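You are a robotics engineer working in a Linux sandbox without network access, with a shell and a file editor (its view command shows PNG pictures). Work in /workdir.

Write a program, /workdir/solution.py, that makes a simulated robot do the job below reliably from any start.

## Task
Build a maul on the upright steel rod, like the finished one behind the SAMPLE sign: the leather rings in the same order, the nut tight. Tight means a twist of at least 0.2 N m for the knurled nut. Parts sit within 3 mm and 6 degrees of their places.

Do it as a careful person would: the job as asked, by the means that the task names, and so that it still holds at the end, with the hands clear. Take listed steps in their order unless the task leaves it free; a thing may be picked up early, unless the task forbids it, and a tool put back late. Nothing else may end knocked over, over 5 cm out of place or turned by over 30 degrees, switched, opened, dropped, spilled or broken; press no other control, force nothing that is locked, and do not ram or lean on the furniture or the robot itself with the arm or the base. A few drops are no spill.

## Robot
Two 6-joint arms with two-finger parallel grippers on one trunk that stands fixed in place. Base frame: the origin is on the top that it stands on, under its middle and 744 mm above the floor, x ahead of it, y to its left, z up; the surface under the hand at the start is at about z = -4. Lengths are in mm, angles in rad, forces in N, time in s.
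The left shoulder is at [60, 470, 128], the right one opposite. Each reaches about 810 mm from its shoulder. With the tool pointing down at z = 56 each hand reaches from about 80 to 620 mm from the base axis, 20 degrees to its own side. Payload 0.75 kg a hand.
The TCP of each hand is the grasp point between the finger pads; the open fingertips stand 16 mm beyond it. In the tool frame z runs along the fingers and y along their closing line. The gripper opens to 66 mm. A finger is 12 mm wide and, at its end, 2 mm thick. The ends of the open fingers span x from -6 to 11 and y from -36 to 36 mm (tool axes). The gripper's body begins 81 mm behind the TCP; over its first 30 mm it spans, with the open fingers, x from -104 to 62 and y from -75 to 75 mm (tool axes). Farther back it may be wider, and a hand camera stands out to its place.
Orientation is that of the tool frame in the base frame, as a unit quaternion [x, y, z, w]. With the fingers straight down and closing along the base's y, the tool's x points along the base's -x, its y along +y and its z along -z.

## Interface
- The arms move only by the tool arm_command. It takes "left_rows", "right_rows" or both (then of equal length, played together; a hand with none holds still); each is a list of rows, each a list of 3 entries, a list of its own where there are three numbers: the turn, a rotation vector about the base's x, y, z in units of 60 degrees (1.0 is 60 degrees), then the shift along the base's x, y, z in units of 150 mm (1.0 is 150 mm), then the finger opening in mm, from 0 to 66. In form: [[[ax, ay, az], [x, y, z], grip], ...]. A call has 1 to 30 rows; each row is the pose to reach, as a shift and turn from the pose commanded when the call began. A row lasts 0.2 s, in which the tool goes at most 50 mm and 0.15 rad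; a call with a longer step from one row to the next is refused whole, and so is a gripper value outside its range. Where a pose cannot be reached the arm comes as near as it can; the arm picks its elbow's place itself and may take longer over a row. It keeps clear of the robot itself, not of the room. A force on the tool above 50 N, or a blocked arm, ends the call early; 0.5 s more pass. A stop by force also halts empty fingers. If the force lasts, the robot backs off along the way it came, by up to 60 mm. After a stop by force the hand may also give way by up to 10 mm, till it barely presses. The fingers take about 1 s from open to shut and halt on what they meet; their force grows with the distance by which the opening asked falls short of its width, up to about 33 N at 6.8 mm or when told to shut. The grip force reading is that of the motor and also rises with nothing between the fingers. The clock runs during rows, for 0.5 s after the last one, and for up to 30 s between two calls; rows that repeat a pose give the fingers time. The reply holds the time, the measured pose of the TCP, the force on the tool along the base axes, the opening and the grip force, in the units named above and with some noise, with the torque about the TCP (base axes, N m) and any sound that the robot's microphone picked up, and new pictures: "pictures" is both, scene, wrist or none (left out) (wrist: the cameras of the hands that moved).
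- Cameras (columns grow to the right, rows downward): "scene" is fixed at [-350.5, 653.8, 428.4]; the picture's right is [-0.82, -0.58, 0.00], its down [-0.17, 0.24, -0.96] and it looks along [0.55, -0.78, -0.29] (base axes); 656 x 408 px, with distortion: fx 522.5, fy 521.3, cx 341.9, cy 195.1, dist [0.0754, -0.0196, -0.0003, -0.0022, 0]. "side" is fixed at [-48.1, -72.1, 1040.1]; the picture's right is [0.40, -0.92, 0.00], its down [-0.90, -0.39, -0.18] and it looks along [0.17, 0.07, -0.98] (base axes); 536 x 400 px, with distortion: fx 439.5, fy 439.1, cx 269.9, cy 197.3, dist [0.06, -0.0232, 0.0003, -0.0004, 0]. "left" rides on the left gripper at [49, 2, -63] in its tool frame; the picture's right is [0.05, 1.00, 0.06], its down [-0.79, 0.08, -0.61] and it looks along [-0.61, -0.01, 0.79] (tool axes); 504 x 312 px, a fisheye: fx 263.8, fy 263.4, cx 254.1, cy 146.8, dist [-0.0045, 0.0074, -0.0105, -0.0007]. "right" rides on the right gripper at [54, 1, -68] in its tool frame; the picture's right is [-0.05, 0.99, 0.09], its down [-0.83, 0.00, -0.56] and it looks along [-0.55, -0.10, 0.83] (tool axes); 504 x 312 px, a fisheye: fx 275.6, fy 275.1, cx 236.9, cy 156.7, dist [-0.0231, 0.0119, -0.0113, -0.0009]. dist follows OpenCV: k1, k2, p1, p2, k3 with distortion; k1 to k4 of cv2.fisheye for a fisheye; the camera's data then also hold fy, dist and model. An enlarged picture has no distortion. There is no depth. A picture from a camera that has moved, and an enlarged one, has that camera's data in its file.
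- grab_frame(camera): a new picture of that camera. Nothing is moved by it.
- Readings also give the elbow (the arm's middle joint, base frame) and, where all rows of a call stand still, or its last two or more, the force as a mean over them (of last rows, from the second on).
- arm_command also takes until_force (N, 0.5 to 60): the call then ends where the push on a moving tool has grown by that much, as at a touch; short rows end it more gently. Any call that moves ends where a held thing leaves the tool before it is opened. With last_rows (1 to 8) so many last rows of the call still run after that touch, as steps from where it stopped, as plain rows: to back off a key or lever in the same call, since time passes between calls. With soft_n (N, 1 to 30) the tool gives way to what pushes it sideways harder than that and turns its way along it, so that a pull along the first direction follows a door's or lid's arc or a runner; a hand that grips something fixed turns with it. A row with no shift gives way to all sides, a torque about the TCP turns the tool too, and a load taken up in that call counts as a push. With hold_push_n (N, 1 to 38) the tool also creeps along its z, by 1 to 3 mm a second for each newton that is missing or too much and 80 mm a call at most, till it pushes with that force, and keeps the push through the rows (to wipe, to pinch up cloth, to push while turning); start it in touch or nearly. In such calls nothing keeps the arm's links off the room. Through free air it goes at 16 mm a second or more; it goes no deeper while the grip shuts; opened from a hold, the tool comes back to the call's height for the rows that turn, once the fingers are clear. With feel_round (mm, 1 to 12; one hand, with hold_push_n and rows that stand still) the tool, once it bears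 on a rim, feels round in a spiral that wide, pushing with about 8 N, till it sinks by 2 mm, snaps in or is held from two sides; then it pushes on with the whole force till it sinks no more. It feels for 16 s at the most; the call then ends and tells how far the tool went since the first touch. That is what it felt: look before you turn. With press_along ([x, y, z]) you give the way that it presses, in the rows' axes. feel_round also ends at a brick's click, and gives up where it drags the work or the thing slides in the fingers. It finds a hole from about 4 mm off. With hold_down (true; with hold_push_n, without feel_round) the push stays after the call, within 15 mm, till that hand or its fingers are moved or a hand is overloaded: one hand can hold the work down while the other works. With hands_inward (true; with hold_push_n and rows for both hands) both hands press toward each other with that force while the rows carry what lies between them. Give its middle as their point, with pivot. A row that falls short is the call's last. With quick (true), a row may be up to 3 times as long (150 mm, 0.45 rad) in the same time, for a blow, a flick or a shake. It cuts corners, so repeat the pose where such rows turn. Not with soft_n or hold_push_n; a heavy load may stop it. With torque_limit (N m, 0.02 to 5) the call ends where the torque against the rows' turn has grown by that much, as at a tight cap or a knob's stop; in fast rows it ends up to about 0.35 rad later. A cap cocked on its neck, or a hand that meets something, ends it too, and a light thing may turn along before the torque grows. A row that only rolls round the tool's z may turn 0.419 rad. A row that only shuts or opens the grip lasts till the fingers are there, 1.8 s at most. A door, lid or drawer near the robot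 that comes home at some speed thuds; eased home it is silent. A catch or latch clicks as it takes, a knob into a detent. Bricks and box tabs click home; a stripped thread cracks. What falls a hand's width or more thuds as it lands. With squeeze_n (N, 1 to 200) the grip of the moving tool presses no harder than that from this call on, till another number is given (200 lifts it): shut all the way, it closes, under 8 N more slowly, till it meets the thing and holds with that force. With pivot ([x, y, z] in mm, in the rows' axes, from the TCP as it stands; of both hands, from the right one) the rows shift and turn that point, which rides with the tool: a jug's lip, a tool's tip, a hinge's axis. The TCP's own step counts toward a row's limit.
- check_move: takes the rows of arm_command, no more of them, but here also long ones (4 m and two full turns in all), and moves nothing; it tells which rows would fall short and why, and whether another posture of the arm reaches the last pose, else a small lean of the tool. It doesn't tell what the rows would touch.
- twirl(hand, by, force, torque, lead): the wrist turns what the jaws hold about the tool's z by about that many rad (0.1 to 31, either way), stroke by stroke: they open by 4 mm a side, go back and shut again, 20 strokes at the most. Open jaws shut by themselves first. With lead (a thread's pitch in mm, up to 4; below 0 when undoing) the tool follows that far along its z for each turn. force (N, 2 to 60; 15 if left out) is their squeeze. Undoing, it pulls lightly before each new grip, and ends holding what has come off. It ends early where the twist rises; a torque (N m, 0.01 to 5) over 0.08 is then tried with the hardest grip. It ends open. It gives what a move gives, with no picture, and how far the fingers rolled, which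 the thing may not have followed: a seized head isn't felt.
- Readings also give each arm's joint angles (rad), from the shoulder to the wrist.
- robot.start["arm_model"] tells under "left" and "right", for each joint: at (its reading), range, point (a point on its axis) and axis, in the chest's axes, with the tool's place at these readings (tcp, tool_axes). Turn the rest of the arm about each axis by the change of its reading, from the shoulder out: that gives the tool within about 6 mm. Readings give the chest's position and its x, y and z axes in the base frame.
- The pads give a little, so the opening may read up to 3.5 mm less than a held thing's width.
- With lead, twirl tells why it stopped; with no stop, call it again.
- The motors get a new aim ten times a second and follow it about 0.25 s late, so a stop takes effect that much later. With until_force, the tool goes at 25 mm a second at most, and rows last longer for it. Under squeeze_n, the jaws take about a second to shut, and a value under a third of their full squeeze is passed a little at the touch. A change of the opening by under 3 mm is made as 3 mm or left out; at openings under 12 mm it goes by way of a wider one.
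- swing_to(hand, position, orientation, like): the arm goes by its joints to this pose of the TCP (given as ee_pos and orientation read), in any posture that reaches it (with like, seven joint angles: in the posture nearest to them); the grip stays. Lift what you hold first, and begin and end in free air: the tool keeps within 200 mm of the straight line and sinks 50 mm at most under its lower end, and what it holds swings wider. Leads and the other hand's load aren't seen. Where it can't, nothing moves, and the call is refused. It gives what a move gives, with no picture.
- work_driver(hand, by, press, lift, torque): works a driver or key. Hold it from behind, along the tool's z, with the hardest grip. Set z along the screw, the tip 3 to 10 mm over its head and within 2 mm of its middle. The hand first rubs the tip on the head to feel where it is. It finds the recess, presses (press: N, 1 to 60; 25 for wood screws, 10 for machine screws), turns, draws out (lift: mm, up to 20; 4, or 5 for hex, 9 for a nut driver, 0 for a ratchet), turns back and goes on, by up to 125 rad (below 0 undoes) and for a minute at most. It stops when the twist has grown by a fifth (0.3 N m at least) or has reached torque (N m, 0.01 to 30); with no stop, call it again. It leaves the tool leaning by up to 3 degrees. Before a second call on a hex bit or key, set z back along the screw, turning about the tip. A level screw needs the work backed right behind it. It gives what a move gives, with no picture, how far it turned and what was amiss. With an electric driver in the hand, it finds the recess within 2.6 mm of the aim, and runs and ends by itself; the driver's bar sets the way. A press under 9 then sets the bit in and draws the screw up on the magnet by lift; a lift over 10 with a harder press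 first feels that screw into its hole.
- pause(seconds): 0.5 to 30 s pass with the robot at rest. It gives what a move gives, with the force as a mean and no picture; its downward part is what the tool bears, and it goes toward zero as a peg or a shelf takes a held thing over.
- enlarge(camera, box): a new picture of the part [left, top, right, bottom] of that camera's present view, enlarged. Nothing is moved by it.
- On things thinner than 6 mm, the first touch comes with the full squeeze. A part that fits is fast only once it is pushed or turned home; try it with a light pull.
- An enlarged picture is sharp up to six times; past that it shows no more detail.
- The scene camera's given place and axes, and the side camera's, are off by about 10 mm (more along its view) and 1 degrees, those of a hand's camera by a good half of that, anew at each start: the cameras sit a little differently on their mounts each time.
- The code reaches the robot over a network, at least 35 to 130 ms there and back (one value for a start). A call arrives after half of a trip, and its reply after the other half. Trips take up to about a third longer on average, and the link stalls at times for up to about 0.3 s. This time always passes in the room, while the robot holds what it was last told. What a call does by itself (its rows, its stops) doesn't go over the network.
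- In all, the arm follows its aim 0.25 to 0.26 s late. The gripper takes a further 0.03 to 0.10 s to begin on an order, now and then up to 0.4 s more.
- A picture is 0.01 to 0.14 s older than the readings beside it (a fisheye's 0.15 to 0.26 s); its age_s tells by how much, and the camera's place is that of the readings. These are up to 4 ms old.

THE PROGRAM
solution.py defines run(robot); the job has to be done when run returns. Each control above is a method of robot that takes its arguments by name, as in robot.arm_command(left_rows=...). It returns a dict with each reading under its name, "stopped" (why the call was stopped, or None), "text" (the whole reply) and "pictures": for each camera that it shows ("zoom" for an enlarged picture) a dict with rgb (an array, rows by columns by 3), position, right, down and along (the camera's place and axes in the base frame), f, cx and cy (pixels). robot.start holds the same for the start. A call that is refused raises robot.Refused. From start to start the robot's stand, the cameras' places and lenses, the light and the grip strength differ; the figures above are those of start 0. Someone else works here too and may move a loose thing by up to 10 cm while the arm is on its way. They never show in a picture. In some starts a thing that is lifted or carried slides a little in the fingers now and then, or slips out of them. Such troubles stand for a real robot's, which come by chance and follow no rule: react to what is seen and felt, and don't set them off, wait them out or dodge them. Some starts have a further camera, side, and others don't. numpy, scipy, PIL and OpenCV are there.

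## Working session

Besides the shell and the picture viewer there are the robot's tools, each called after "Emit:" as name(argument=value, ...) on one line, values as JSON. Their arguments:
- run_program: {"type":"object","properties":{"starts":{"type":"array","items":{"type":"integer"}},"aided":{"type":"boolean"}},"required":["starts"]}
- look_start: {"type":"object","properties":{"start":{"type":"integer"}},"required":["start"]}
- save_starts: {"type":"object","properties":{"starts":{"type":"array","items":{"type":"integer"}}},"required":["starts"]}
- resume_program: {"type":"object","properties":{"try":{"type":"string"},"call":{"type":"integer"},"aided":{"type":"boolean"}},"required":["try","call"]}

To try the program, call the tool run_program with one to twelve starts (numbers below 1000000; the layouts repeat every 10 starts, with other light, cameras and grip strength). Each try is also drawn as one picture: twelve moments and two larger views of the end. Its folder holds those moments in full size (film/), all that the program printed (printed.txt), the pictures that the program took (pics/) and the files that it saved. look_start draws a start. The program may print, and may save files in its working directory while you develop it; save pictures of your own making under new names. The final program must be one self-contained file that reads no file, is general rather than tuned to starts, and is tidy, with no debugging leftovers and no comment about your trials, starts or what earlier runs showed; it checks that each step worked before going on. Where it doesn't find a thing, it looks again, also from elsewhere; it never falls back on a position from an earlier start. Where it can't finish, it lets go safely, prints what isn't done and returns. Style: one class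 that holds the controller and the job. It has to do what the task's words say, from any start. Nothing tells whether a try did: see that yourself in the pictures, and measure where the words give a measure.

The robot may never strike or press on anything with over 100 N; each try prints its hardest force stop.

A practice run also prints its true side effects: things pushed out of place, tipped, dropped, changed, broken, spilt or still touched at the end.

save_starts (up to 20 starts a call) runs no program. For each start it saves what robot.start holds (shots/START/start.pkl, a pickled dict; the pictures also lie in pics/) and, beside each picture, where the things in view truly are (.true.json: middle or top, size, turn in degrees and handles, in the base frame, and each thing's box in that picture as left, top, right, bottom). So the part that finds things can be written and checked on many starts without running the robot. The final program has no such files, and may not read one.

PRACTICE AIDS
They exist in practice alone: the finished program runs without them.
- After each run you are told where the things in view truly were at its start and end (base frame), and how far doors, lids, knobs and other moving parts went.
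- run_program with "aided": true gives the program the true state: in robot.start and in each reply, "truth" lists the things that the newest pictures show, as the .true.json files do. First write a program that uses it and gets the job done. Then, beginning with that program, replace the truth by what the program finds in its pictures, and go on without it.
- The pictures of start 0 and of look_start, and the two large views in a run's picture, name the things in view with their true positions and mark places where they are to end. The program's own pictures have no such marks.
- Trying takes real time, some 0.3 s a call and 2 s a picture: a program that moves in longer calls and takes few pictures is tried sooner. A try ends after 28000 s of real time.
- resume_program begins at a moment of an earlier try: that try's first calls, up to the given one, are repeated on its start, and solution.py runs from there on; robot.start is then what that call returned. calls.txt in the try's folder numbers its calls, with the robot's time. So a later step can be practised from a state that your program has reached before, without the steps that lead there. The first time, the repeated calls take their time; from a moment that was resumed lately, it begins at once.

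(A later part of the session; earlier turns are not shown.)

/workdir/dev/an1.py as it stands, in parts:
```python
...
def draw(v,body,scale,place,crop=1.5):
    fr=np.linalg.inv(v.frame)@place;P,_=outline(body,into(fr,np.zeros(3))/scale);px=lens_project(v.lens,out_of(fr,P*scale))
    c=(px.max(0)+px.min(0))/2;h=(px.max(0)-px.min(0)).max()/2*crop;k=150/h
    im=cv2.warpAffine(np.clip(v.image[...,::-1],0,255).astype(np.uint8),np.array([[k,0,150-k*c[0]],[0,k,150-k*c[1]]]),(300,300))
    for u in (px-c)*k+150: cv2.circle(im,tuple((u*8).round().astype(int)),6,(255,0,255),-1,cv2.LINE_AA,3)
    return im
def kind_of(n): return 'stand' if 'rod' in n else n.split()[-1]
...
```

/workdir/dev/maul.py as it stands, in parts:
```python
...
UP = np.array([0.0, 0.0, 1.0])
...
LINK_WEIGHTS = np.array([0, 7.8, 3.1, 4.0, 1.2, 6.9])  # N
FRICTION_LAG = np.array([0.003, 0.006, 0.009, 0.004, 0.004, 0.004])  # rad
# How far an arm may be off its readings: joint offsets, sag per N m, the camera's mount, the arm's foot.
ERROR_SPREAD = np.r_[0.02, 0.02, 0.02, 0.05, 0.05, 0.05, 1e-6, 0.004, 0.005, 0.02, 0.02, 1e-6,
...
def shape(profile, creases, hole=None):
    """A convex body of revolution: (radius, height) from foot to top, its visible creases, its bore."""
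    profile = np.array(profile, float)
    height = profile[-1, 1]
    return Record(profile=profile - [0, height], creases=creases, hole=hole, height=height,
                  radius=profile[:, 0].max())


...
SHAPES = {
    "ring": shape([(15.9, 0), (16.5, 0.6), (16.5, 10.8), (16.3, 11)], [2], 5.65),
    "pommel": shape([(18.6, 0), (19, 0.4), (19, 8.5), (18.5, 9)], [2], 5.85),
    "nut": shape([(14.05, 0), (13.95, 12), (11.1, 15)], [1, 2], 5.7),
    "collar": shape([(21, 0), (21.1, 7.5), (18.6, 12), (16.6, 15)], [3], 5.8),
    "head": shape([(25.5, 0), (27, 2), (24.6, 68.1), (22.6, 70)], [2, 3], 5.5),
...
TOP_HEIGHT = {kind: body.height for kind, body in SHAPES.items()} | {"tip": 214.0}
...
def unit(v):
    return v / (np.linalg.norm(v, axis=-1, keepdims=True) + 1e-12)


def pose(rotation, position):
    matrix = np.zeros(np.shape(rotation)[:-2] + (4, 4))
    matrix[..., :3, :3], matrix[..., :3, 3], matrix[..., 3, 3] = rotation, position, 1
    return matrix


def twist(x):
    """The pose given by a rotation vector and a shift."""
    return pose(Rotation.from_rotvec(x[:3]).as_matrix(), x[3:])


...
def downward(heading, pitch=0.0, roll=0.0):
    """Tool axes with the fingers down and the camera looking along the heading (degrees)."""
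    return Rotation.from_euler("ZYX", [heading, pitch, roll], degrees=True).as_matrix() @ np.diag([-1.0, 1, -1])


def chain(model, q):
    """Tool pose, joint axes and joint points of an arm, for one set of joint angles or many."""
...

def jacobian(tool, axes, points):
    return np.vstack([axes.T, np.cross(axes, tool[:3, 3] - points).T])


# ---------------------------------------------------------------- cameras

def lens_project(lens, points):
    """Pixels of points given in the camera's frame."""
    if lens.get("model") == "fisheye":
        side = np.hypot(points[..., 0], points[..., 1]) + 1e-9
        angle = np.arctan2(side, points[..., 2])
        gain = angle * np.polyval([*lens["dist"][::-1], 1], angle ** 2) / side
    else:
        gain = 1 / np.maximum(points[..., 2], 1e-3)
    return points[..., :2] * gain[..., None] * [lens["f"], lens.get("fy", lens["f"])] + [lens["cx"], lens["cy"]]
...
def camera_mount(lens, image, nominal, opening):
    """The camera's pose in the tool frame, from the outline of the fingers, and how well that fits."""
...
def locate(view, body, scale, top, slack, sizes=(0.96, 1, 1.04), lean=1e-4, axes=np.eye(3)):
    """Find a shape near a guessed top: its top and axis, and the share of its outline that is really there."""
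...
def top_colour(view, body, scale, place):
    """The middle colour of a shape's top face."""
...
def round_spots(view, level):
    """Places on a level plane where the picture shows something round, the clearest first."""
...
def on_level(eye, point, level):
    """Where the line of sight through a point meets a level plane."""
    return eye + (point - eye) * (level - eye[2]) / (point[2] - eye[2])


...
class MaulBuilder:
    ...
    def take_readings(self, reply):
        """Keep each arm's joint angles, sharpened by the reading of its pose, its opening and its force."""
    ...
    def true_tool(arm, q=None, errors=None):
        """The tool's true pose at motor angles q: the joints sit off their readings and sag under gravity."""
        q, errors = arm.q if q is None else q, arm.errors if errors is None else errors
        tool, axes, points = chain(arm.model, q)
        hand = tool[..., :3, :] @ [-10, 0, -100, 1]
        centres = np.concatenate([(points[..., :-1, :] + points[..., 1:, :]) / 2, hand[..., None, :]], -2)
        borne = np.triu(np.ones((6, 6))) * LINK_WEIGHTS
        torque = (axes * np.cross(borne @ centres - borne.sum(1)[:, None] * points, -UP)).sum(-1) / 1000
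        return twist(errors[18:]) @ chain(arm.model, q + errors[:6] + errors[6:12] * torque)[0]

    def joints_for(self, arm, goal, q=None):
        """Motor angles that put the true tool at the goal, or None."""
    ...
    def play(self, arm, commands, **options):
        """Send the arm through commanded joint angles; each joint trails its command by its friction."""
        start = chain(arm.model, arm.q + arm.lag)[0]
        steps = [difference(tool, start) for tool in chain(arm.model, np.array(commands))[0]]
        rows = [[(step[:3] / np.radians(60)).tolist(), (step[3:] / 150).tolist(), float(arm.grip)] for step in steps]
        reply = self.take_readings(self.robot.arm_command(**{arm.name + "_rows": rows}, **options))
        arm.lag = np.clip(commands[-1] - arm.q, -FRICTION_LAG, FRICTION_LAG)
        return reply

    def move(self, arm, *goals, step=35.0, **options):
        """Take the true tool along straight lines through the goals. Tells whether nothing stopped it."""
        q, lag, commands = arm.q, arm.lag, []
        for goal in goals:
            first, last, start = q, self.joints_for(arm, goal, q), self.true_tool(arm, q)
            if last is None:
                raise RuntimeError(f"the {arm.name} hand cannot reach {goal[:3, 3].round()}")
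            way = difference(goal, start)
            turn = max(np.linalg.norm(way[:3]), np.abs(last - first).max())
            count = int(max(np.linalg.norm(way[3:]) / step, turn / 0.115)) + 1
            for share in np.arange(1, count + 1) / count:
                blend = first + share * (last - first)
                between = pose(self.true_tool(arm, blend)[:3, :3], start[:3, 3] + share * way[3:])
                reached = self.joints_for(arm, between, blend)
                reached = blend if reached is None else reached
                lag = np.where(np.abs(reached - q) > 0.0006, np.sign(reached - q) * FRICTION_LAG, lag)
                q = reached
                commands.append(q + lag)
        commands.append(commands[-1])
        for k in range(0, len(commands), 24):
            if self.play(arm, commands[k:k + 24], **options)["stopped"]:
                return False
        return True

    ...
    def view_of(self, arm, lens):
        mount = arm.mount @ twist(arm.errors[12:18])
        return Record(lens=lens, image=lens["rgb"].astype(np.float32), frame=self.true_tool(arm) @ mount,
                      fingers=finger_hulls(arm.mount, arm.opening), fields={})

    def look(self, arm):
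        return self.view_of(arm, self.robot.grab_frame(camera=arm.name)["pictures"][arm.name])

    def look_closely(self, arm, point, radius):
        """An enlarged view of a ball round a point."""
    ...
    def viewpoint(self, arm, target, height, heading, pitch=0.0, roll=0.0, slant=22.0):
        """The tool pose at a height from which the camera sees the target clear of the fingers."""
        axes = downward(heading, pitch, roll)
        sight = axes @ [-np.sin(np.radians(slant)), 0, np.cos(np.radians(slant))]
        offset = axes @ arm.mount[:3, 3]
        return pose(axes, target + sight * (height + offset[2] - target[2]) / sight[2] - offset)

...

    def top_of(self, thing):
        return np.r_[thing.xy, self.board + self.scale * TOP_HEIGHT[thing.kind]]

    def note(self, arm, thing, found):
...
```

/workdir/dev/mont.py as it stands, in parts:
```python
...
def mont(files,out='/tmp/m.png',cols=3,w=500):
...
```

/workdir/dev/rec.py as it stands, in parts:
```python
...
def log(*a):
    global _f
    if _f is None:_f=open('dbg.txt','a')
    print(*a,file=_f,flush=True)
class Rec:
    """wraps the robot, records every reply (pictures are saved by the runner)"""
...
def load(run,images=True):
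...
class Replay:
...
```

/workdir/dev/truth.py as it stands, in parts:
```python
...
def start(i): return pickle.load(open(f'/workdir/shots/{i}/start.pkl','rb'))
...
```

```bash
cd /workdir && python3 - <<'EOF'
import re
s=open('dev/maul.py').read()
s=s.replace('''FRICTION_LAG = np.array([0.003, 0.006, 0.009, 0.004, 0.004, 0.004])  # rad
''','''FRICTION_LAG = np.array([2.8, 3.3, 6.5, 2.2, 3.0, 2.0]) / 1000  # rad by which a joint trails its command
LOAD_LAG = np.array([0, 1.3, 0, 0, 0, 0]) / 1000  # and more for each N m that it bears
TRAVEL = 300.0  # a height of the TCP at which the fingers clear everything on the board
''')
s=s.replace('shape([(14.05, 0), (13.95, 12), (11.1, 15)], [1, 2], 5.7)','shape([(13.97, 0), (13.87, 12), (11.05, 15)], [1, 2], 5.67)')
s=s.replace('''def jacobian(tool, axes, points):
    return np.vstack([axes.T, np.cross(axes, tool[:3, 3] - points).T])
''','''def jacobian(tool, axes, points):
    return np.vstack([axes.T, np.cross(axes, tool[:3, 3] - points).T])


def gravity_torque(tool, axes, points):
    hand = tool[..., :3, :] @ [-10, 0, -100, 1]
    centres = np.concatenate([(points[..., :-1, :] + points[..., 1:, :]) / 2, hand[..., None, :]], -2)
    borne = np.triu(np.ones((6, 6))) * LINK_WEIGHTS
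    return (axes * np.cross(borne @ centres - borne.sum(1)[:, None] * points, -UP)).sum(-1) / 1000


def friction_lag(model, q):
    return FRICTION_LAG + LOAD_LAG * np.abs(gravity_torque(*chain(model, q)))
''')
s=s.replace('''        tool, axes, points = chain(arm.model, q)
        hand = tool[..., :3, :] @ [-10, 0, -100, 1]
        centres = np.concatenate([(points[..., :-1, :] + points[..., 1:, :]) / 2, hand[..., None, :]], -2)
        borne = np.triu(np.ones((6, 6))) * LINK_WEIGHTS
        torque = (axes * np.cross(borne @ centres - borne.sum(1)[:, None] * points, -UP)).sum(-1) / 1000
        return twist(errors[18:]) @ chain(arm.model, q + errors[:6] + errors[6:12] * torque)[0]
''','''        sag = errors[6:12] * gravity_torque(*chain(arm.model, q))
        return twist(errors[18:]) @ chain(arm.model, q + errors[:6] + sag)[0]
''')
s=s.replace('''        arm.lag = np.clip(commands[-1] - arm.q, -FRICTION_LAG, FRICTION_LAG)
''','''        band = friction_lag(arm.model, arm.q)
        arm.lag = np.clip(commands[-1] - arm.q, -band, band)
''')
s=s.replace('np.sign(reached - q) * FRICTION_LAG, lag)','np.sign(reached - q) * friction_lag(arm.model, q), lag)')
s=s.replace('''    def top_of(self, thing):
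        return np.r_[thing.xy, self.board + self.scale * TOP_HEIGHT[thing.kind]]
''','''    def level(self, kind):
        return self.board + self.scale * TOP_HEIGHT[kind]

    def top_of(self, thing):
        return np.r_[thing.xy, self.level(thing.kind)]
''')
open('dev/maul.py','w').write(s)
EOF
cat > solution.py <<'EOF'
import sys; sys.path.insert(0,'/workdir/dev')
from maul import *
from rec import *
def run(robot):
    robot=Rec(robot);b=MaulBuilder(robot)
    for a in b.arms:
        b.move(a,pose(downward(-85*a.side,8),[190,370*a.side,310]))
        v=b.look(a);a.mount,ok=camera_mount(v.lens,(v.image+robot.start['pictures'][a.name]['rgb'])/2,a.mount,66);log(a.mount,ok)
    for a in b.arms:
        g=a.side
        for k,(tg,h,hd,pi,ro) in enumerate([([210,150*g,10],300,-85,12,0),([210,130*g,10],300,-20,15,0)]):
            goal=b.viewpoint(a,np.array(tg),h,hd*g,pi,ro*g)
            if b.joints_for(a,goal) is None: log('unreach',k);continue
            b.move(a,goal);robot.tag='wide';v=b.look(a)
            for sp in round_spots(v,15)[:17]:
                robot.tag=sp;b.look_closely(a,sp,65)
        b.move(a,pose(downward(-85*a.side,8),[190,370*a.side,310]))
EOF
python3 - <<'EOF'
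import pickle,numpy as np
s=pickle.load(open('/workdir/shots/0/start.pkl','rb'));print(s['arm_model']['left']['range'])
EOF
```

```text
[[-3.05433, 3.05433], [-1.81514, 1.22173], [0.0, 0.0], [0.03491, 3.10669], [-3.05433, 3.05433], [-1.8326, 2.19911], [-3.05433, 3.05433]]
```

Emit:
run_program(starts=[21,24,25,27,28,30], aided=true)

```text
start 21: the program ran to its end; ended at 33 s after 82 calls; force stops 0; side effects: none; picture: runs/009_start21/film.png
truly, at the start (base frame, mm): maul head middle [179.0, -224.0, 45.0], turned -32.0 degrees; brass collar middle [124.0, -179.0, 16.0], turned 166.0 degrees; black leather ring middle [179.0, 191.0, 14.0], turned 114.0 degrees; tan leather ring middle [183.0, 255.0, 14.0], turned -137.0 degrees; undyed leather ring middle [323.0, 232.0, 14.0], turned 64.0 degrees; undyed leather ring middle [299.0, 95.0, 14.0], turned 161.0 degrees; tan leather ring middle [255.0, 228.0, 14.0], turned -89.0 degrees; black leather ring middle [156.0, 131.0, 14.0], turned 118.0 degrees; tan leather ring middle [255.0, 154.0, 14.0], turned -61.0 degrees; tan leather ring middle [230.0, 93.0, 14.0], turned 69.0 degrees; black leather ring middle [305.0, 144.0, 14.0], turned 46.0 degrees; steel pommel middle [138.0, -98.0, 13.0], turned -163.0 degrees; knurled nut middle [181.0, -136.0, 16.0], turned 31.0 degrees; finished maul middle [309.0, -86.0, 124.0], turned -101.0 degrees; maul rod middle [160.0, 8.0, 123.0], turned -101.0 degrees; maul job board middle [234.0, -6.0, 15.0], turned -101.0 degrees
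truly, at the end (base frame, mm): maul head middle [179.0, -224.0, 45.0], turned -32.0 degrees; brass collar middle [124.0, -179.0, 16.0], turned 166.0 degrees; black leather ring middle [179.0, 191.0, 14.0], turned 114.0 degrees; tan leather ring middle [183.0, 255.0, 14.0], turned -137.0 degrees; undyed leather ring middle [323.0, 232.0, 14.0], turned 64.0 degrees; undyed leather ring middle [299.0, 95.0, 14.0], turned 161.0 degrees; tan leather ring middle [255.0, 228.0, 14.0], turned -89.0 degrees; black leather ring middle [156.0, 131.0, 14.0], turned 118.0 degrees; tan leather ring middle [255.0, 154.0, 14.0], turned -61.0 degrees; tan leather ring middle [230.0, 93.0, 14.0], turned 69.0 degrees; black leather ring middle [305.0, 144.0, 14.0], turned 46.0 degrees; steel pommel middle [138.0, -98.0, 13.0], turned -163.0 degrees; knurled nut middle [181.0, -136.0, 16.0], turned 31.0 degrees; blue flannel middle [288.0, 432.0, 18.0], its own corners [[334.0, 416.0, -1.0], [271.0, 357.0, 7.0], [187.0, 400.0, 0.0], [316.0, 527.0, -1.0]], 23% lying open; finished maul middle [309.0, -86.0, 124.0], turned -101.0 degrees; granite stamping slab middle [388.0, -532.0, 23.0], turned -94.0 degrees

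start 24: the program ran to its end; ended at 32 s after 82 calls; force stops 0; side effects: none; picture: runs/009_start24/film.png
truly, at the start (base frame, mm): maul head middle [134.0, -293.0, 40.0], turned -76.0 degrees; brass collar middle [88.0, -251.0, 12.0], turned -170.0 degrees; black leather ring middle [195.0, 15.0, 10.0], turned 42.0 degrees; tan leather ring middle [140.0, 46.0, 10.0], turned 79.0 degrees; undyed leather ring middle [222.0, 156.0, 10.0], turned -103.0 degrees; undyed leather ring middle [219.0, 66.0, 10.0], turned 91.0 degrees; tan leather ring middle [297.0, 124.0, 10.0], turned 136.0 degrees; black leather ring middle [287.0, 70.0, 10.0], turned 59.0 degrees; tan leather ring middle [158.0, 91.0, 10.0], turned 42.0 degrees; tan leather ring middle [161.0, 182.0, 10.0], turned -100.0 degrees; black leather ring middle [256.0, -13.0, 10.0], turned 75.0 degrees; steel pommel middle [70.0, -178.0, 9.0], turned 172.0 degrees; knurled nut middle [172.0, -194.0, 12.0], turned 17.0 degrees; finished maul middle [269.0, -170.0, 118.0], turned -104.0 degrees; maul rod middle [128.0, -71.0, 116.0], turned -104.0 degrees; maul job board middle [199.0, -88.0, 11.0], turned -104.0 degrees
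truly, at the end (base frame, mm): maul head middle [134.0, -293.0, 40.0], turned -76.0 degrees; brass collar middle [88.0, -251.0, 12.0], turned -170.0 degrees; black leather ring middle [195.0, 15.0, 10.0], turned 42.0 degrees; tan leather ring middle [140.0, 46.0, 10.0], turned 79.0 degrees; undyed leather ring middle [222.0, 156.0, 10.0], turned -103.0 degrees; undyed leather ring middle [219.0, 66.0, 10.0], turned 91.0 degrees; tan leather ring middle [297.0, 124.0, 10.0], turned 136.0 degrees; black leather ring middle [287.0, 70.0, 10.0], turned 59.0 degrees; tan leather ring middle [158.0, 91.0, 10.0], turned 42.0 degrees; tan leather ring middle [161.0, 182.0, 10.0], turned -100.0 degrees; black leather ring middle [256.0, -13.0, 10.0], turned 75.0 degrees; steel pommel middle [70.0, -178.0, 9.0], turned 172.0 degrees; knurled nut middle [172.0, -194.0, 12.0], turned 17.0 degrees; blue flannel middle [275.0, 347.0, 15.0], its own corners [[320.0, 329.0, -5.0], [254.0, 273.0, 3.0], [172.0, 320.0, -3.0], [307.0, 441.0, -5.0]], 23% lying open; finished maul middle [269.0, -170.0, 118.0], turned -104.0 degrees; maul rod middle [128.0, -71.0, 116.0], turned -104.0 degrees

start 25: the program ran to its end; ended at 38 s after 82 calls; force stops 0; side effects: none; picture: runs/009_start25/film.png
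truly, at the start (base frame, mm): maul head middle [207.0, -216.0, 41.0], turned 106.0 degrees; brass collar middle [115.0, -178.0, 13.0], turned -137.0 degrees; black leather ring middle [173.0, 254.0, 11.0], turned -138.0 degrees; tan leather ring middle [292.0, 89.0, 11.0], turned 30.0 degrees; undyed leather ring middle [237.0, 132.0, 11.0], turned 91.0 degrees; undyed leather ring middle [241.0, 226.0, 11.0], turned -112.0 degrees; tan leather ring middle [170.0, 157.0, 11.0], turned 27.0 degrees; black leather ring middle [161.0, 96.0, 11.0], turned -115.0 degrees; tan leather ring middle [303.0, 149.0, 11.0], turned 84.0 degrees; tan leather ring middle [220.0, 89.0, 11.0], turned 18.0 degrees; black leather ring middle [318.0, 203.0, 11.0], turned -148.0 degrees; steel pommel middle [109.0, -88.0, 10.0], turned 67.0 degrees; knurled nut middle [199.0, -103.0, 13.0], turned -42.0 degrees; finished maul middle [301.0, -88.0, 117.0], turned -101.0 degrees; maul rod middle [158.0, 2.0, 115.0], turned -101.0 degrees; maul job board middle [228.0, -12.0, 12.0], turned -101.0 degrees
truly, at the end (base frame, mm): maul head middle [207.0, -216.0, 41.0], turned 106.0 degrees; brass collar middle [115.0, -178.0, 13.0], turned -137.0 degrees; black leather ring middle [173.0, 254.0, 11.0], turned -138.0 degrees; tan leather ring middle [292.0, 89.0, 11.0], turned 30.0 degrees; undyed leather ring middle [237.0, 132.0, 11.0], turned 91.0 degrees; undyed leather ring middle [241.0, 226.0, 11.0], turned -112.0 degrees; tan leather ring middle [170.0, 157.0, 11.0], turned 27.0 degrees; black leather ring middle [161.0, 96.0, 11.0], turned -115.0 degrees; tan leather ring middle [303.0, 149.0, 11.0], turned 84.0 degrees; tan leather ring middle [220.0, 89.0, 11.0], turned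 18.0 degrees; black leather ring middle [318.0, 203.0, 11.0], turned -148.0 degrees; steel pommel middle [109.0, -88.0, 10.0], turned 67.0 degrees; knurled nut middle [199.0, -103.0, 13.0], turned -42.0 degrees; blue flannel middle [284.0, 427.0, 16.0], its own corners [[330.0, 410.0, -3.0], [266.0, 351.0, 5.0], [183.0, 395.0, -2.0], [312.0, 522.0, -3.0]], 23% lying open; finished maul middle [301.0, -88.0, 117.0], turned -101.0 degrees; granite stamping slab middle [403.0, -564.0, 21.0], turned -104.0 degrees

start 27: the program ran to its end; ended at 30 s after 82 calls; force stops 0; side effects: none; picture: runs/009_start27/film.png
truly, at the start (base frame, mm): maul head middle [242.0, -164.0, 39.0], turned 62.0 degrees; brass collar middle [147.0, -128.0, 10.0], turned 119.0 degrees; black leather ring middle [269.0, 206.0, 8.0], turned 38.0 degrees; tan leather ring middle [209.0, 316.0, 8.0], turned 146.0 degrees; undyed leather ring middle [205.0, 170.0, 8.0], turned 100.0 degrees; undyed leather ring middle [268.0, 305.0, 8.0], turned 47.0 degrees; tan leather ring middle [363.0, 283.0, 8.0], turned 177.0 degrees; black leather ring middle [333.0, 133.0, 8.0], turned -10.0 degrees; tan leather ring middle [340.0, 225.0, 8.0], turned -7.0 degrees; tan leather ring middle [197.0, 253.0, 8.0], turned -140.0 degrees; black leather ring middle [258.0, 158.0, 8.0], turned 38.0 degrees; steel pommel middle [150.0, -38.0, 7.0], turned -170.0 degrees; knurled nut middle [219.0, -73.0, 10.0], turned 166.0 degrees; blue flannel middle [320.0, 492.0, 12.0], its own corners [[366.0, 476.0, -7.0], [303.0, 416.0, 1.0], [219.0, 459.0, -5.0], [347.0, 587.0, -7.0]], 23% lying open; granite stamping slab middle [456.0, -461.0, 17.0], turned -111.0 degrees; rolled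 hide middle [637.0, 449.0, 30.0], turned -168.0 degrees
truly, at the end (base frame, mm): maul head middle [242.0, -164.0, 39.0], turned 62.0 degrees; brass collar middle [147.0, -128.0, 10.0], turned 119.0 degrees; black leather ring middle [269.0, 206.0, 8.0], turned 38.0 degrees; tan leather ring middle [209.0, 316.0, 8.0], turned 146.0 degrees; undyed leather ring middle [205.0, 170.0, 8.0], turned 100.0 degrees; undyed leather ring middle [268.0, 305.0, 8.0], turned 47.0 degrees; tan leather ring middle [363.0, 283.0, 8.0], turned 177.0 degrees; black leather ring middle [333.0, 133.0, 8.0], turned -10.0 degrees; tan leather ring middle [340.0, 225.0, 8.0], turned -7.0 degrees; tan leather ring middle [197.0, 253.0, 8.0], turned -140.0 degrees; black leather ring middle [258.0, 158.0, 8.0], turned 38.0 degrees; steel pommel middle [150.0, -38.0, 7.0], turned -170.0 degrees; knurled nut middle [219.0, -73.0, 10.0], turned 166.0 degrees; blue flannel middle [320.0, 492.0, 12.0], its own corners [[366.0, 476.0, -7.0], [303.0, 416.0, 1.0], [219.0, 459.0, -5.0], [347.0, 587.0, -7.0]], 23% lying open; maul rod middle [195.0, 66.0, 116.0], turned -100.0 degrees; granite stamping slab middle [456.0, -461.0, 17.0], turned -111.0 degrees

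start 28: the program ran to its end; ended at 31 s after 82 calls; force stops 0; side effects: none; picture: runs/009_start28/film.png
truly, at the start (base frame, mm): maul head middle [147.0, -290.0, 33.0], turned 140.0 degrees; brass collar middle [91.0, -239.0, 7.0], turned 28.0 degrees; black leather ring middle [221.0, 61.0, 5.0], turned -8.0 degrees; tan leather ring middle [135.0, 25.0, 5.0], turned -13.0 degrees; undyed leather ring middle [266.0, 34.0, 5.0], turned -23.0 degrees; undyed leather ring middle [244.0, 98.0, 5.0], turned 113.0 degrees; tan leather ring middle [182.0, 125.0, 5.0], turned 139.0 degrees; black leather ring middle [294.0, 82.0, 5.0], turned 116.0 degrees; tan leather ring middle [205.0, 5.0, 5.0], turned 7.0 degrees; tan leather ring middle [263.0, -16.0, 5.0], turned -67.0 degrees; black leather ring middle [160.0, 73.0, 5.0], turned 162.0 degrees; steel pommel middle [88.0, -180.0, 4.0], turned -60.0 degrees; knurled nut middle [157.0, -196.0, 7.0], turned -65.0 degrees; finished maul middle [256.0, -172.0, 102.0], turned -105.0 degrees; blue flannel middle [281.0, 337.0, 11.0], its own corners [[325.0, 317.0, -8.0], [258.0, 263.0, 0.0], [177.0, 312.0, -7.0], [315.0, 429.0, -8.0]], 23% lying open; maul rod middle [130.0, -80.0, 101.0], turned -105.0 degrees
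truly, at the end (base frame, mm): maul head middle [147.0, -290.0, 33.0], turned 140.0 degrees; brass collar middle [91.0, -239.0, 7.0], turned 28.0 degrees; black leather ring middle [221.0, 61.0, 5.0], turned -8.0 degrees; tan leather ring middle [135.0, 25.0, 5.0], turned -13.0 degrees; undyed leather ring middle [266.0, 34.0, 5.0], turned -23.0 degrees; undyed leather ring middle [244.0, 98.0, 5.0], turned 113.0 degrees; tan leather ring middle [182.0, 125.0, 5.0], turned 139.0 degrees; black leather ring middle [294.0, 82.0, 5.0], turned 116.0 degrees; tan leather ring middle [205.0, 5.0, 5.0], turned 7.0 degrees; tan leather ring middle [263.0, -16.0, 5.0], turned -67.0 degrees; black leather ring middle [160.0, 73.0, 5.0], turned 162.0 degrees; steel pommel middle [88.0, -180.0, 4.0], turned -60.0 degrees; knurled nut middle [157.0, -196.0, 7.0], turned -65.0 degrees; finished maul middle [256.0, -172.0, 102.0], turned -105.0 degrees; blue flannel middle [281.0, 337.0, 11.0], its own corners [[325.0, 317.0, -8.0], [258.0, 263.0, 0.0], [177.0, 312.0, -7.0], [315.0, 429.0, -8.0]], 23% lying open; maul rod middle [130.0, -80.0, 101.0], turned -105.0 degrees

start 30: the program ran to its end; ended at 32 s after 82 calls; force stops 0; side effects: none; picture: runs/009_start30/film.png
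truly, at the start (base frame, mm): maul head middle [141.0, -193.0, 42.0], turned 124.0 degrees; brass collar middle [56.0, -152.0, 13.0], turned -1.0 degrees; black leather ring middle [208.0, 119.0, 11.0], turned -89.0 degrees; tan leather ring middle [281.0, 106.0, 11.0], turned 172.0 degrees; undyed leather ring middle [307.0, 233.0, 11.0], turned -13.0 degrees; undyed leather ring middle [154.0, 214.0, 11.0], turned 173.0 degrees; tan leather ring middle [226.0, 258.0, 11.0], turned 93.0 degrees; black leather ring middle [140.0, 129.0, 11.0], turned -125.0 degrees; tan leather ring middle [174.0, 271.0, 11.0], turned 37.0 degrees; tan leather ring middle [230.0, 171.0, 11.0], turned 113.0 degrees; black leather ring middle [296.0, 172.0, 11.0], turned -70.0 degrees; steel pommel middle [82.0, -81.0, 10.0], turned -57.0 degrees; knurled nut middle [142.0, -120.0, 13.0], turned 61.0 degrees; finished maul middle [274.0, -76.0, 120.0], turned -105.0 degrees; maul rod middle [134.0, 27.0, 118.0], turned -105.0 degrees; maul job board middle [206.0, 7.0, 12.0], turned -105.0 degrees
truly, at the end (base frame, mm): maul head middle [141.0, -193.0, 42.0], turned 124.0 degrees; brass collar middle [56.0, -152.0, 13.0], turned -1.0 degrees; black leather ring middle [208.0, 119.0, 11.0], turned -89.0 degrees; tan leather ring middle [281.0, 106.0, 11.0], turned 172.0 degrees; undyed leather ring middle [307.0, 233.0, 11.0], turned -13.0 degrees; undyed leather ring middle [154.0, 214.0, 11.0], turned 173.0 degrees; tan leather ring middle [226.0, 258.0, 11.0], turned 93.0 degrees; black leather ring middle [140.0, 129.0, 11.0], turned -125.0 degrees; tan leather ring middle [174.0, 271.0, 11.0], turned 37.0 degrees; tan leather ring middle [230.0, 171.0, 11.0], turned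 113.0 degrees; black leather ring middle [296.0, 172.0, 11.0], turned -70.0 degrees; steel pommel middle [82.0, -81.0, 10.0], turned -57.0 degrees; knurled nut middle [142.0, -120.0, 13.0], turned 61.0 degrees; blue flannel middle [293.0, 441.0, 16.0], its own corners [[337.0, 421.0, -4.0], [270.0, 367.0, 4.0], [189.0, 416.0, -2.0], [327.0, 534.0, -4.0]], 23% lying open; granite stamping slab middle [331.0, -534.0, 21.0], turned -98.0 degrees; finished maul middle [274.0, -76.0, 120.0], turned -105.0 degrees
```

```bash
cd /workdir && cat > dev/ident.py <<'EOF'
import sys; sys.path.insert(0,'/workdir/dev')
from maul import *
from rec import *
from mont import *
from an1 import draw,kind_of
from multiprocessing import Pool
KINDS=['ring','pommel','nut','collar','head','stand']
def do(run):
    cv2.setNumThreads(1)
    R=Replay(run);b=MaulBuilder(R);T={}
    for c in R.calls:
        for t in c['reply'].get('truth',[]):
            if 'size' in t and kind_of(t['name']) in KINDS: T[t['name'],round(t['centre'][0]/20),round(t['centre'][1]/20)]=t
    T=list(T.values())
    for a in b.arms:
        p=[c['reply']['pictures'][a.name] for c in R.calls if a.name in c['reply']['pictures']]
        a.mount,ok=camera_mount(p[0],np.mean([i['rgb'] for i in p[:2]],0).astype(np.float32),a.mount,66)
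    out=[]
    for c in R.calls[1:]:
        b.take_readings(c['reply'])
        if c['tag'] is None or c['name']=='arm_command':continue
        a=b.arms[c['args']['camera']=='right']
        if c['name']=='grab_frame':
            v=b.view_of(a,c['reply']['pictures'][a.name]);S=np.array(round_spots(v,15));eye=v.frame[:3,3]
            P=np.array([on_level(eye,np.r_[t['centre'][:2],10 if 'rod' in t['name'] else t['foot_top_z'][1]],15) for t in T])
            sh=[s-p for s in S for p in P if np.linalg.norm(s-p)<70]
            sh=max(sh,key=lambda d:np.exp(-(np.linalg.norm(S[:,None]-P-d,axis=2).min(0)/10)**2).sum());rank=0;print(run,a.name,sh);continue
        d=np.linalg.norm(P+sh-c['tag'],axis=1);name=T[d.argmin()]['name'] if d.min()<16 else '-'
        v=b.view_of(a,c['reply']['pictures']['zoom']);F={}
        for k in KINDS:
            top=on_level(eye,c['tag'],b.level(k));f=locate(v,SHAPES[k],1,top,9,np.arange(.88,1.13,.04))
            f.mis=np.log(np.linalg.norm(f.top-eye)/np.linalg.norm(top-eye));f.col=top_colour(v,SHAPES[k],1,f.place);f.im=draw(v,SHAPES[k],1,f.place);F[k]=f
        out.append((run,name,rank,F,np.degrees(np.arccos(unit(eye-c['tag'])[2]))));rank+=1
    return out
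if __name__=='__main__':
    t0=time.time();O=sum(Pool(2).map(do,sys.argv[1:]),[]);pickle.dump(O,open('/tmp/O.pkl','wb'));print(time.time()-t0,len(O))
EOF
OMP_NUM_THREADS=1 python3 dev/ident.py runs/009_* | tail -25; cat > /tmp/o.py <<'EOF'
import sys; sys.path.insert(0,'/workdir/dev')
from ident import *
O=pickle.load(open('/tmp/O.pkl','rb'));bad=[];G={}
for run,name,rank,F,sl in O:
    ok={k:f for k,f in F.items() if f.seen>.7 and abs(f.mis)<.14}
    k=max(ok,key=lambda k:ok[k].support*ok[k].score) if ok else None
    acc=k and F[k].support>.72 and F[k].score>.35
    tk=kind_of(name)
    if name!='-':G.setdefault(name,[]).append((F[tk],sl))
    if (acc and k!=tk) or (not acc and name!='-'):
        f=F[k if acc else tk];im=f.im.copy();g=F.get(tk,f)
        cv2.putText(im,f'{tk}->{k if acc else None} {f.support:.2f} {f.score:.2f}',(3,18),0,.6,(0,255,255),2);cv2.putText(im,f'{g.support:.2f} {g.score:.2f} v{f.seen:.2f} m{f.mis:.2f} {sl:.0f}',(3,290),0,.6,(0,255,255),2);bad.append(im)
for n,g in G.items():
    g=[f for f,sl in g if f.seen>.7 and f.support>.7];A=np.array([[f.support,f.score,np.log(f.col[0]/f.col[1]),np.log(f.col[1]/f.col[2]),f.col.mean()] for f in g]);print(n,len(g),A.min(0),np.median(A,0),A.max(0))
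print(len(bad));mont(bad[:48],cols=8,w=230)
EOF
python3 /tmp/o.py
```

```text
runs/009_start24 left [-9.   -2.25  0.  ]
runs/009_start24 left [-5.25 -6.    0.  ]
runs/009_start24 right [ 7.75 11.75  0.  ]
runs/009_start24 right [ 7.73 10.74  0.  ]
runs/009_start25 left [22.41 -0.8   0.  ]
runs/009_start25 left [13.86  6.81  0.  ]
runs/009_start25 right [-5.09 45.54  0.  ]
runs/009_start25 right [-6.5 30.5  0. ]
runs/009_start28 left [ 25.47 -13.12   0.  ]
runs/009_start28 left [14.72 -4.61  0.  ]
runs/009_start28 right [-32.48   9.16   0.  ]
runs/009_start28 right [-28.24  13.25   0.  ]
runs/009_start21 left [-7.4  -3.21  0.  ]
runs/009_start21 left [-9.13 -1.67  0.  ]
runs/009_start21 right [-10.69 -33.03   0.  ]
runs/009_start21 right [  1.19 -20.46   0.  ]
runs/009_start27 left [ -4.6  -26.21   0.  ]
runs/009_start27 left [ -4.97 -24.57   0.  ]
runs/009_start27 right [22.03 -1.76  0.  ]
runs/009_start27 right [18.07 -1.35  0.  ]
runs/009_start30 left [-17.13  -7.27   0.  ]
runs/009_start30 left [-16.32  -6.16   0.  ]
runs/009_start30 right [-25.51  44.09   0.  ]
runs/009_start30 right [-23.25  32.94   0.  ]
29.62928342819214 408
tan leather ring 48 [ 0.7   0.64  0.45  0.22 49.39] [ 0.78  0.73  0.69  0.45 72.78] [ 0.95  0.79  0.85  1.05 91.86]
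undyed leather ring 22 [  0.7    0.63   0.18   0.23 118.38] [  0.82   0.7    0.32   0.32 143.76] [  0.95   0.73   0.34   0.44 166.62]
knurled nut 14 [ 0.7   0.66  0.01  0.47 86.75] [  0.8    0.69   0.19   0.9  149.98] [  0.98   0.76   0.35   1.09 190.34]
black leather ring 27 [ 0.7   0.49 -0.02 -0.03 28.02] [ 0.76  0.63  0.13  0.08 38.24] [ 0.84  0.75  0.19  0.13 69.88]
maul rod 11 [  0.74   0.55   0.29   0.24 114.42] [  0.84   0.63   0.33   0.28 137.4 ] [  0.95   0.66   0.37   0.35 165.15]
steel pommel 8 [  0.74   0.57  -0.13  -0.05 108.81] [  0.76   0.64   0.04  -0.03 228.13] [  0.84   0.7    0.06   0.11 251.47]
brass collar 4 [  0.7    0.6    0.13   0.67 162.93] [  0.73   0.68   0.19   0.76 166.69] [  0.81   0.7    0.24   0.85 189.35]
maul head 5 [  0.71   0.55  -0.09  -0.01 163.66] [  0.76   0.59  -0.03   0.13 187.77] [  0.86   0.63   0.07   0.17 212.53]
123
```

View /tmp/m.png

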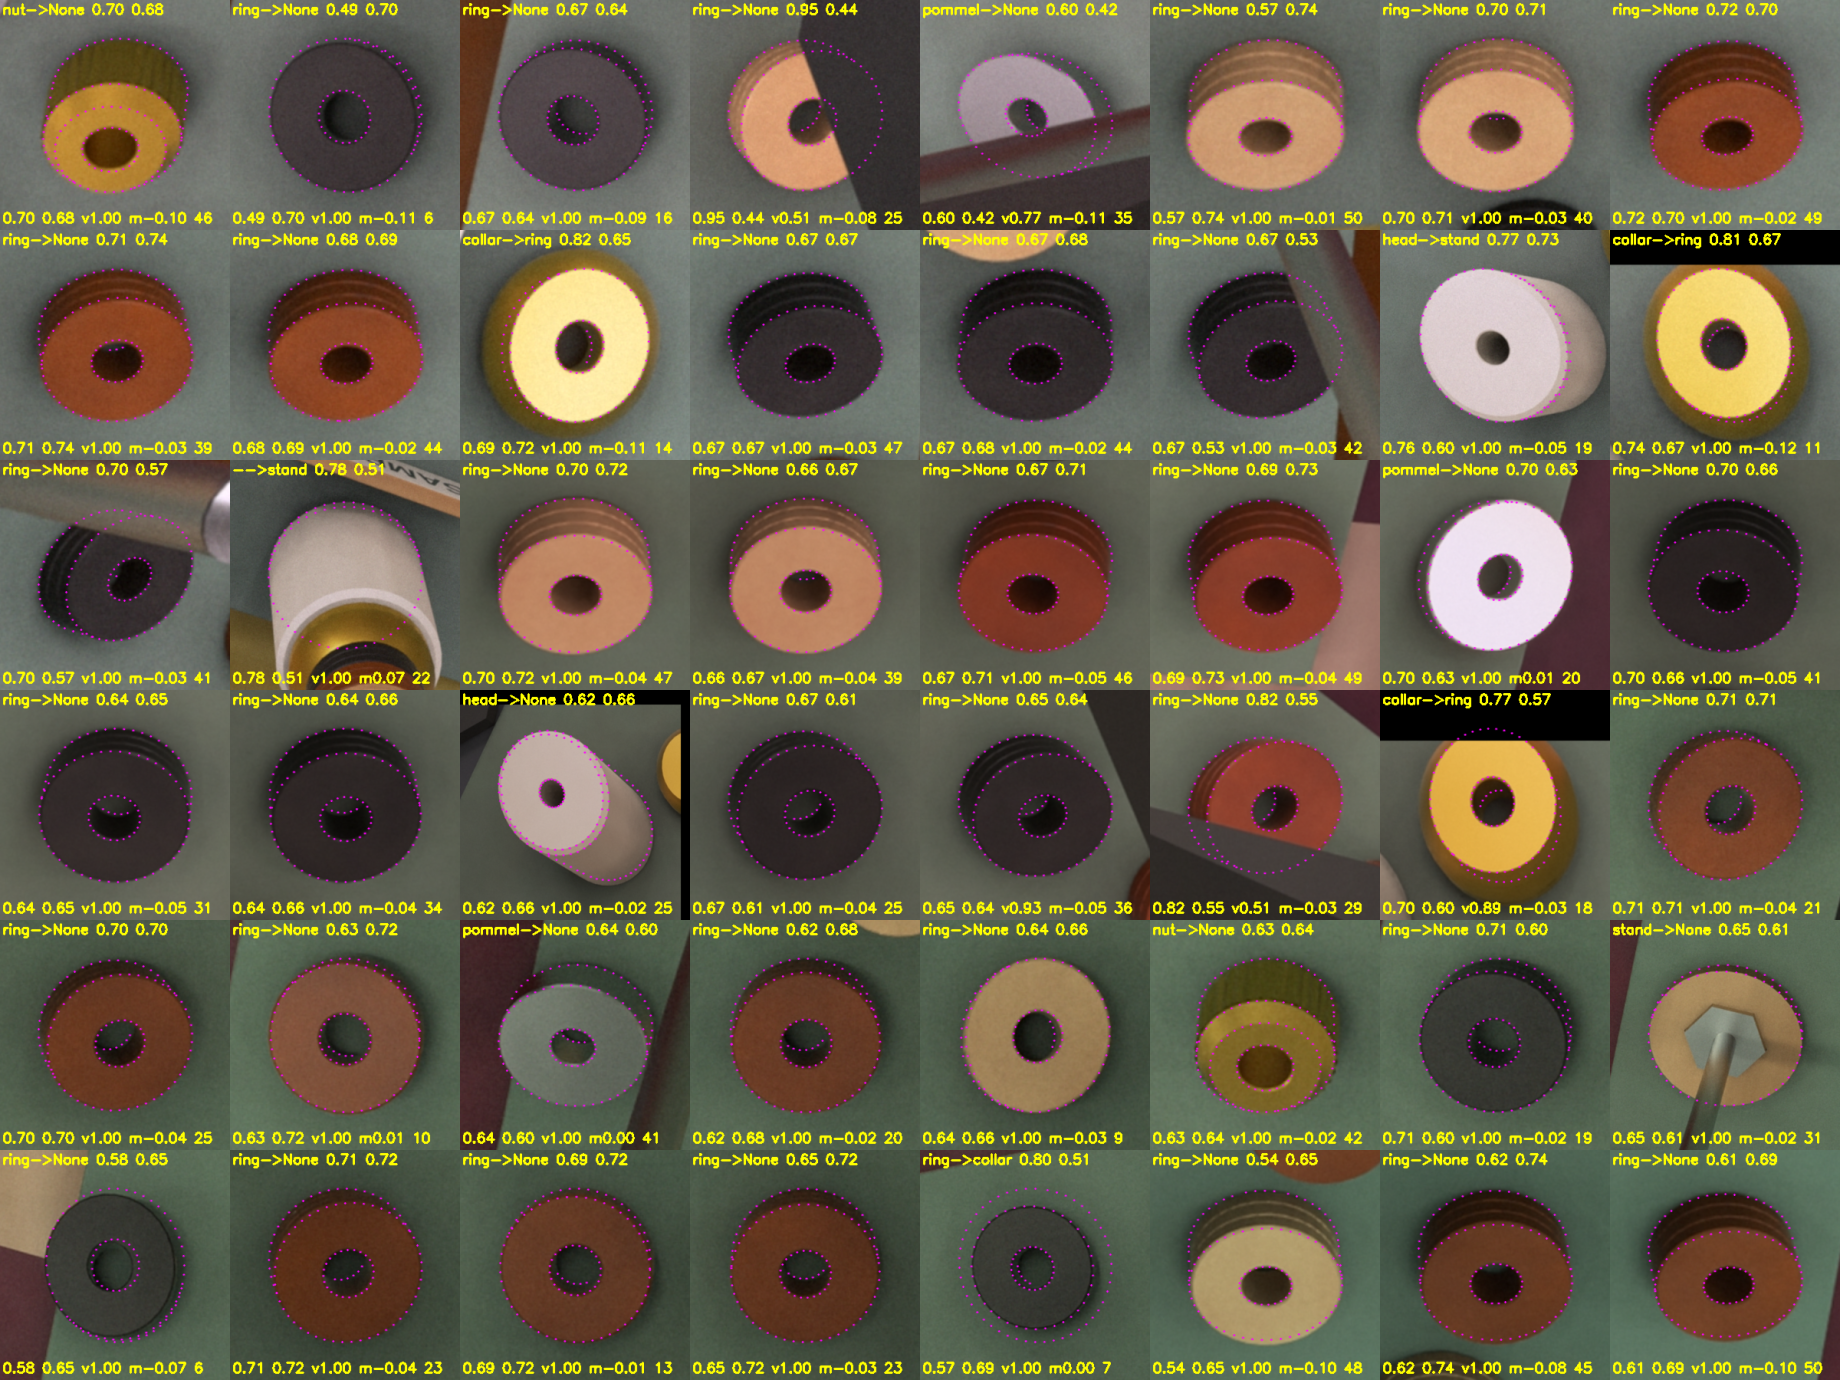

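```bash
cd /workdir && sed -i 's/np.arange(.88,1.13,.04))/np.arange(.88,1.13,.04),lean=.05)/; s/;print(run,a.name,sh)//' dev/ident.py && OMP_NUM_THREADS=1 python3 dev/ident.py runs/009_* | tail -25; cat > /tmp/o.py <<'EOF'
import sys; sys.path.insert(0,'/workdir/dev')
from ident import *
O=pickle.load(open('/tmp/O.pkl','rb'));bad=[];G={}
def kinds_by_colour(c):
    a,b=-np.diff(np.log(c+3))
    if b-a>.22 and a<.42:return('nut','collar')
    if a+b>.35:return('ring','stand')
    return ('ring',) if c.mean()<90 else ('pommel','head')
M={True:[],False:[]};gap=[]
for run,name,rank,F,sl in O:
    for k,f in F.items(): f.m=f.score+.5*f.support+.25*(k in kinds_by_colour(f.col))
    ok={k:f for k,f in F.items() if f.seen>.7 and abs(f.mis)<.16 and f.axis[2]>.975}
    k=max(ok,key=lambda k:ok[k].m) if ok else None
    acc=k and F[k].m>1.13
    tk=kind_of(name)
    if k:M[k==tk].append(F[k].m)
    if k==tk and len(ok)>1:gap.append(F[k].m-max(f.m for j,f in ok.items() if j!=k))
    if name!='-':G.setdefault(name,[]).append((F[tk],sl))
    if (acc and k!=tk) or (not acc and name!='-' and F[tk].seen>.7):
        f=F[k if acc else tk];im=f.im.copy();g=F.get(tk,f)
        cv2.putText(im,f'{tk}->{k if acc else None} {f.support:.2f} {f.score:.2f}',(3,18),0,.6,(0,255,255),2);cv2.putText(im,f'{g.support:.2f} {g.score:.2f} v{f.seen:.2f} m{f.mis:.2f} {sl:.0f}',(3,290),0,.6,(0,255,255),2);bad.append(im)
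for n,g in G.items():
    g=[f for f,sl in g if f.seen>.7 and f.support>.7];A=np.array([[f.support,f.score,np.log(f.col[0]/f.col[1]),np.log(f.col[1]/f.col[2]),f.col.mean(),f.mis] for f in g]);print(n,len(g),A.min(0),np.median(A,0),A.max(0))
print(np.sort(M[True])[:20],np.median(M[True]),np.sort(M[False])[-10:],np.sort(gap)[:10]);print(len(bad));mont(bad[:24],cols=8,w=230)
EOF
python3 /tmp/o.py
```

```text
30.094141721725464 408
tan leather ring 67 [ 0.74  0.63  0.45  0.21 49.39 -0.12] [ 0.89  0.72  0.69  0.45 72.57 -0.04] [ 0.96  0.79  0.85  1.06 92.12  0.09]
undyed leather ring 30 [  0.78   0.63   0.13   0.23 118.23  -0.09] [  0.92   0.69   0.32   0.34 143.77  -0.04] [  0.99   0.74   0.35   0.45 171.16   0.08]
knurled nut 17 [ 0.76  0.64  0.01  0.47 86.7  -0.1 ] [  0.89   0.69   0.2    0.9  141.09  -0.04] [  0.98   0.76   0.35   1.13 190.56   0.06]
black leather ring 48 [ 0.71  0.49 -0.07 -0.08 28.44 -0.12] [ 0.84  0.64  0.13  0.03 40.04 -0.04] [ 0.94  0.75  0.21  0.14 72.68  0.07]
maul rod 20 [  0.79   0.55   0.14   0.18 112.94  -0.11] [  0.93   0.63   0.31   0.31 127.38  -0.07] [  0.97   0.66   0.37   0.49 166.06   0.06]
steel pommel 13 [  0.77   0.57  -0.12  -0.06 102.77  -0.08] [  0.84   0.63   0.01   0.01 224.54  -0.02] [  0.92   0.7    0.06   0.12 251.46   0.06]
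brass collar 10 [  0.72   0.53  -0.04   0.37 128.71  -0.1 ] [  0.9    0.7    0.14   0.79 166.72  -0.03] [  0.98   0.76   0.29   1.08 216.82   0.05]
maul head 7 [  0.78   0.52  -0.09  -0.01 163.72  -0.12] [  0.94   0.59  -0.02   0.13 187.81  -0.02] [  0.97   0.66   0.1    0.17 212.58   0.09]
[0.76 0.77 0.84 0.97 0.98 1.05 1.06 1.08 1.09 1.11 1.12 1.13 1.13 1.13 1.14 1.15 1.16 1.18 1.18 1.19] 1.3583725233928619 [1.18 1.2  1.23 1.23 1.25 1.27 1.33 1.34 1.37 1.41] [0.   0.01 0.04 0.07 0.08 0.11 0.16 0.17 0.2  0.2 ]
24
```

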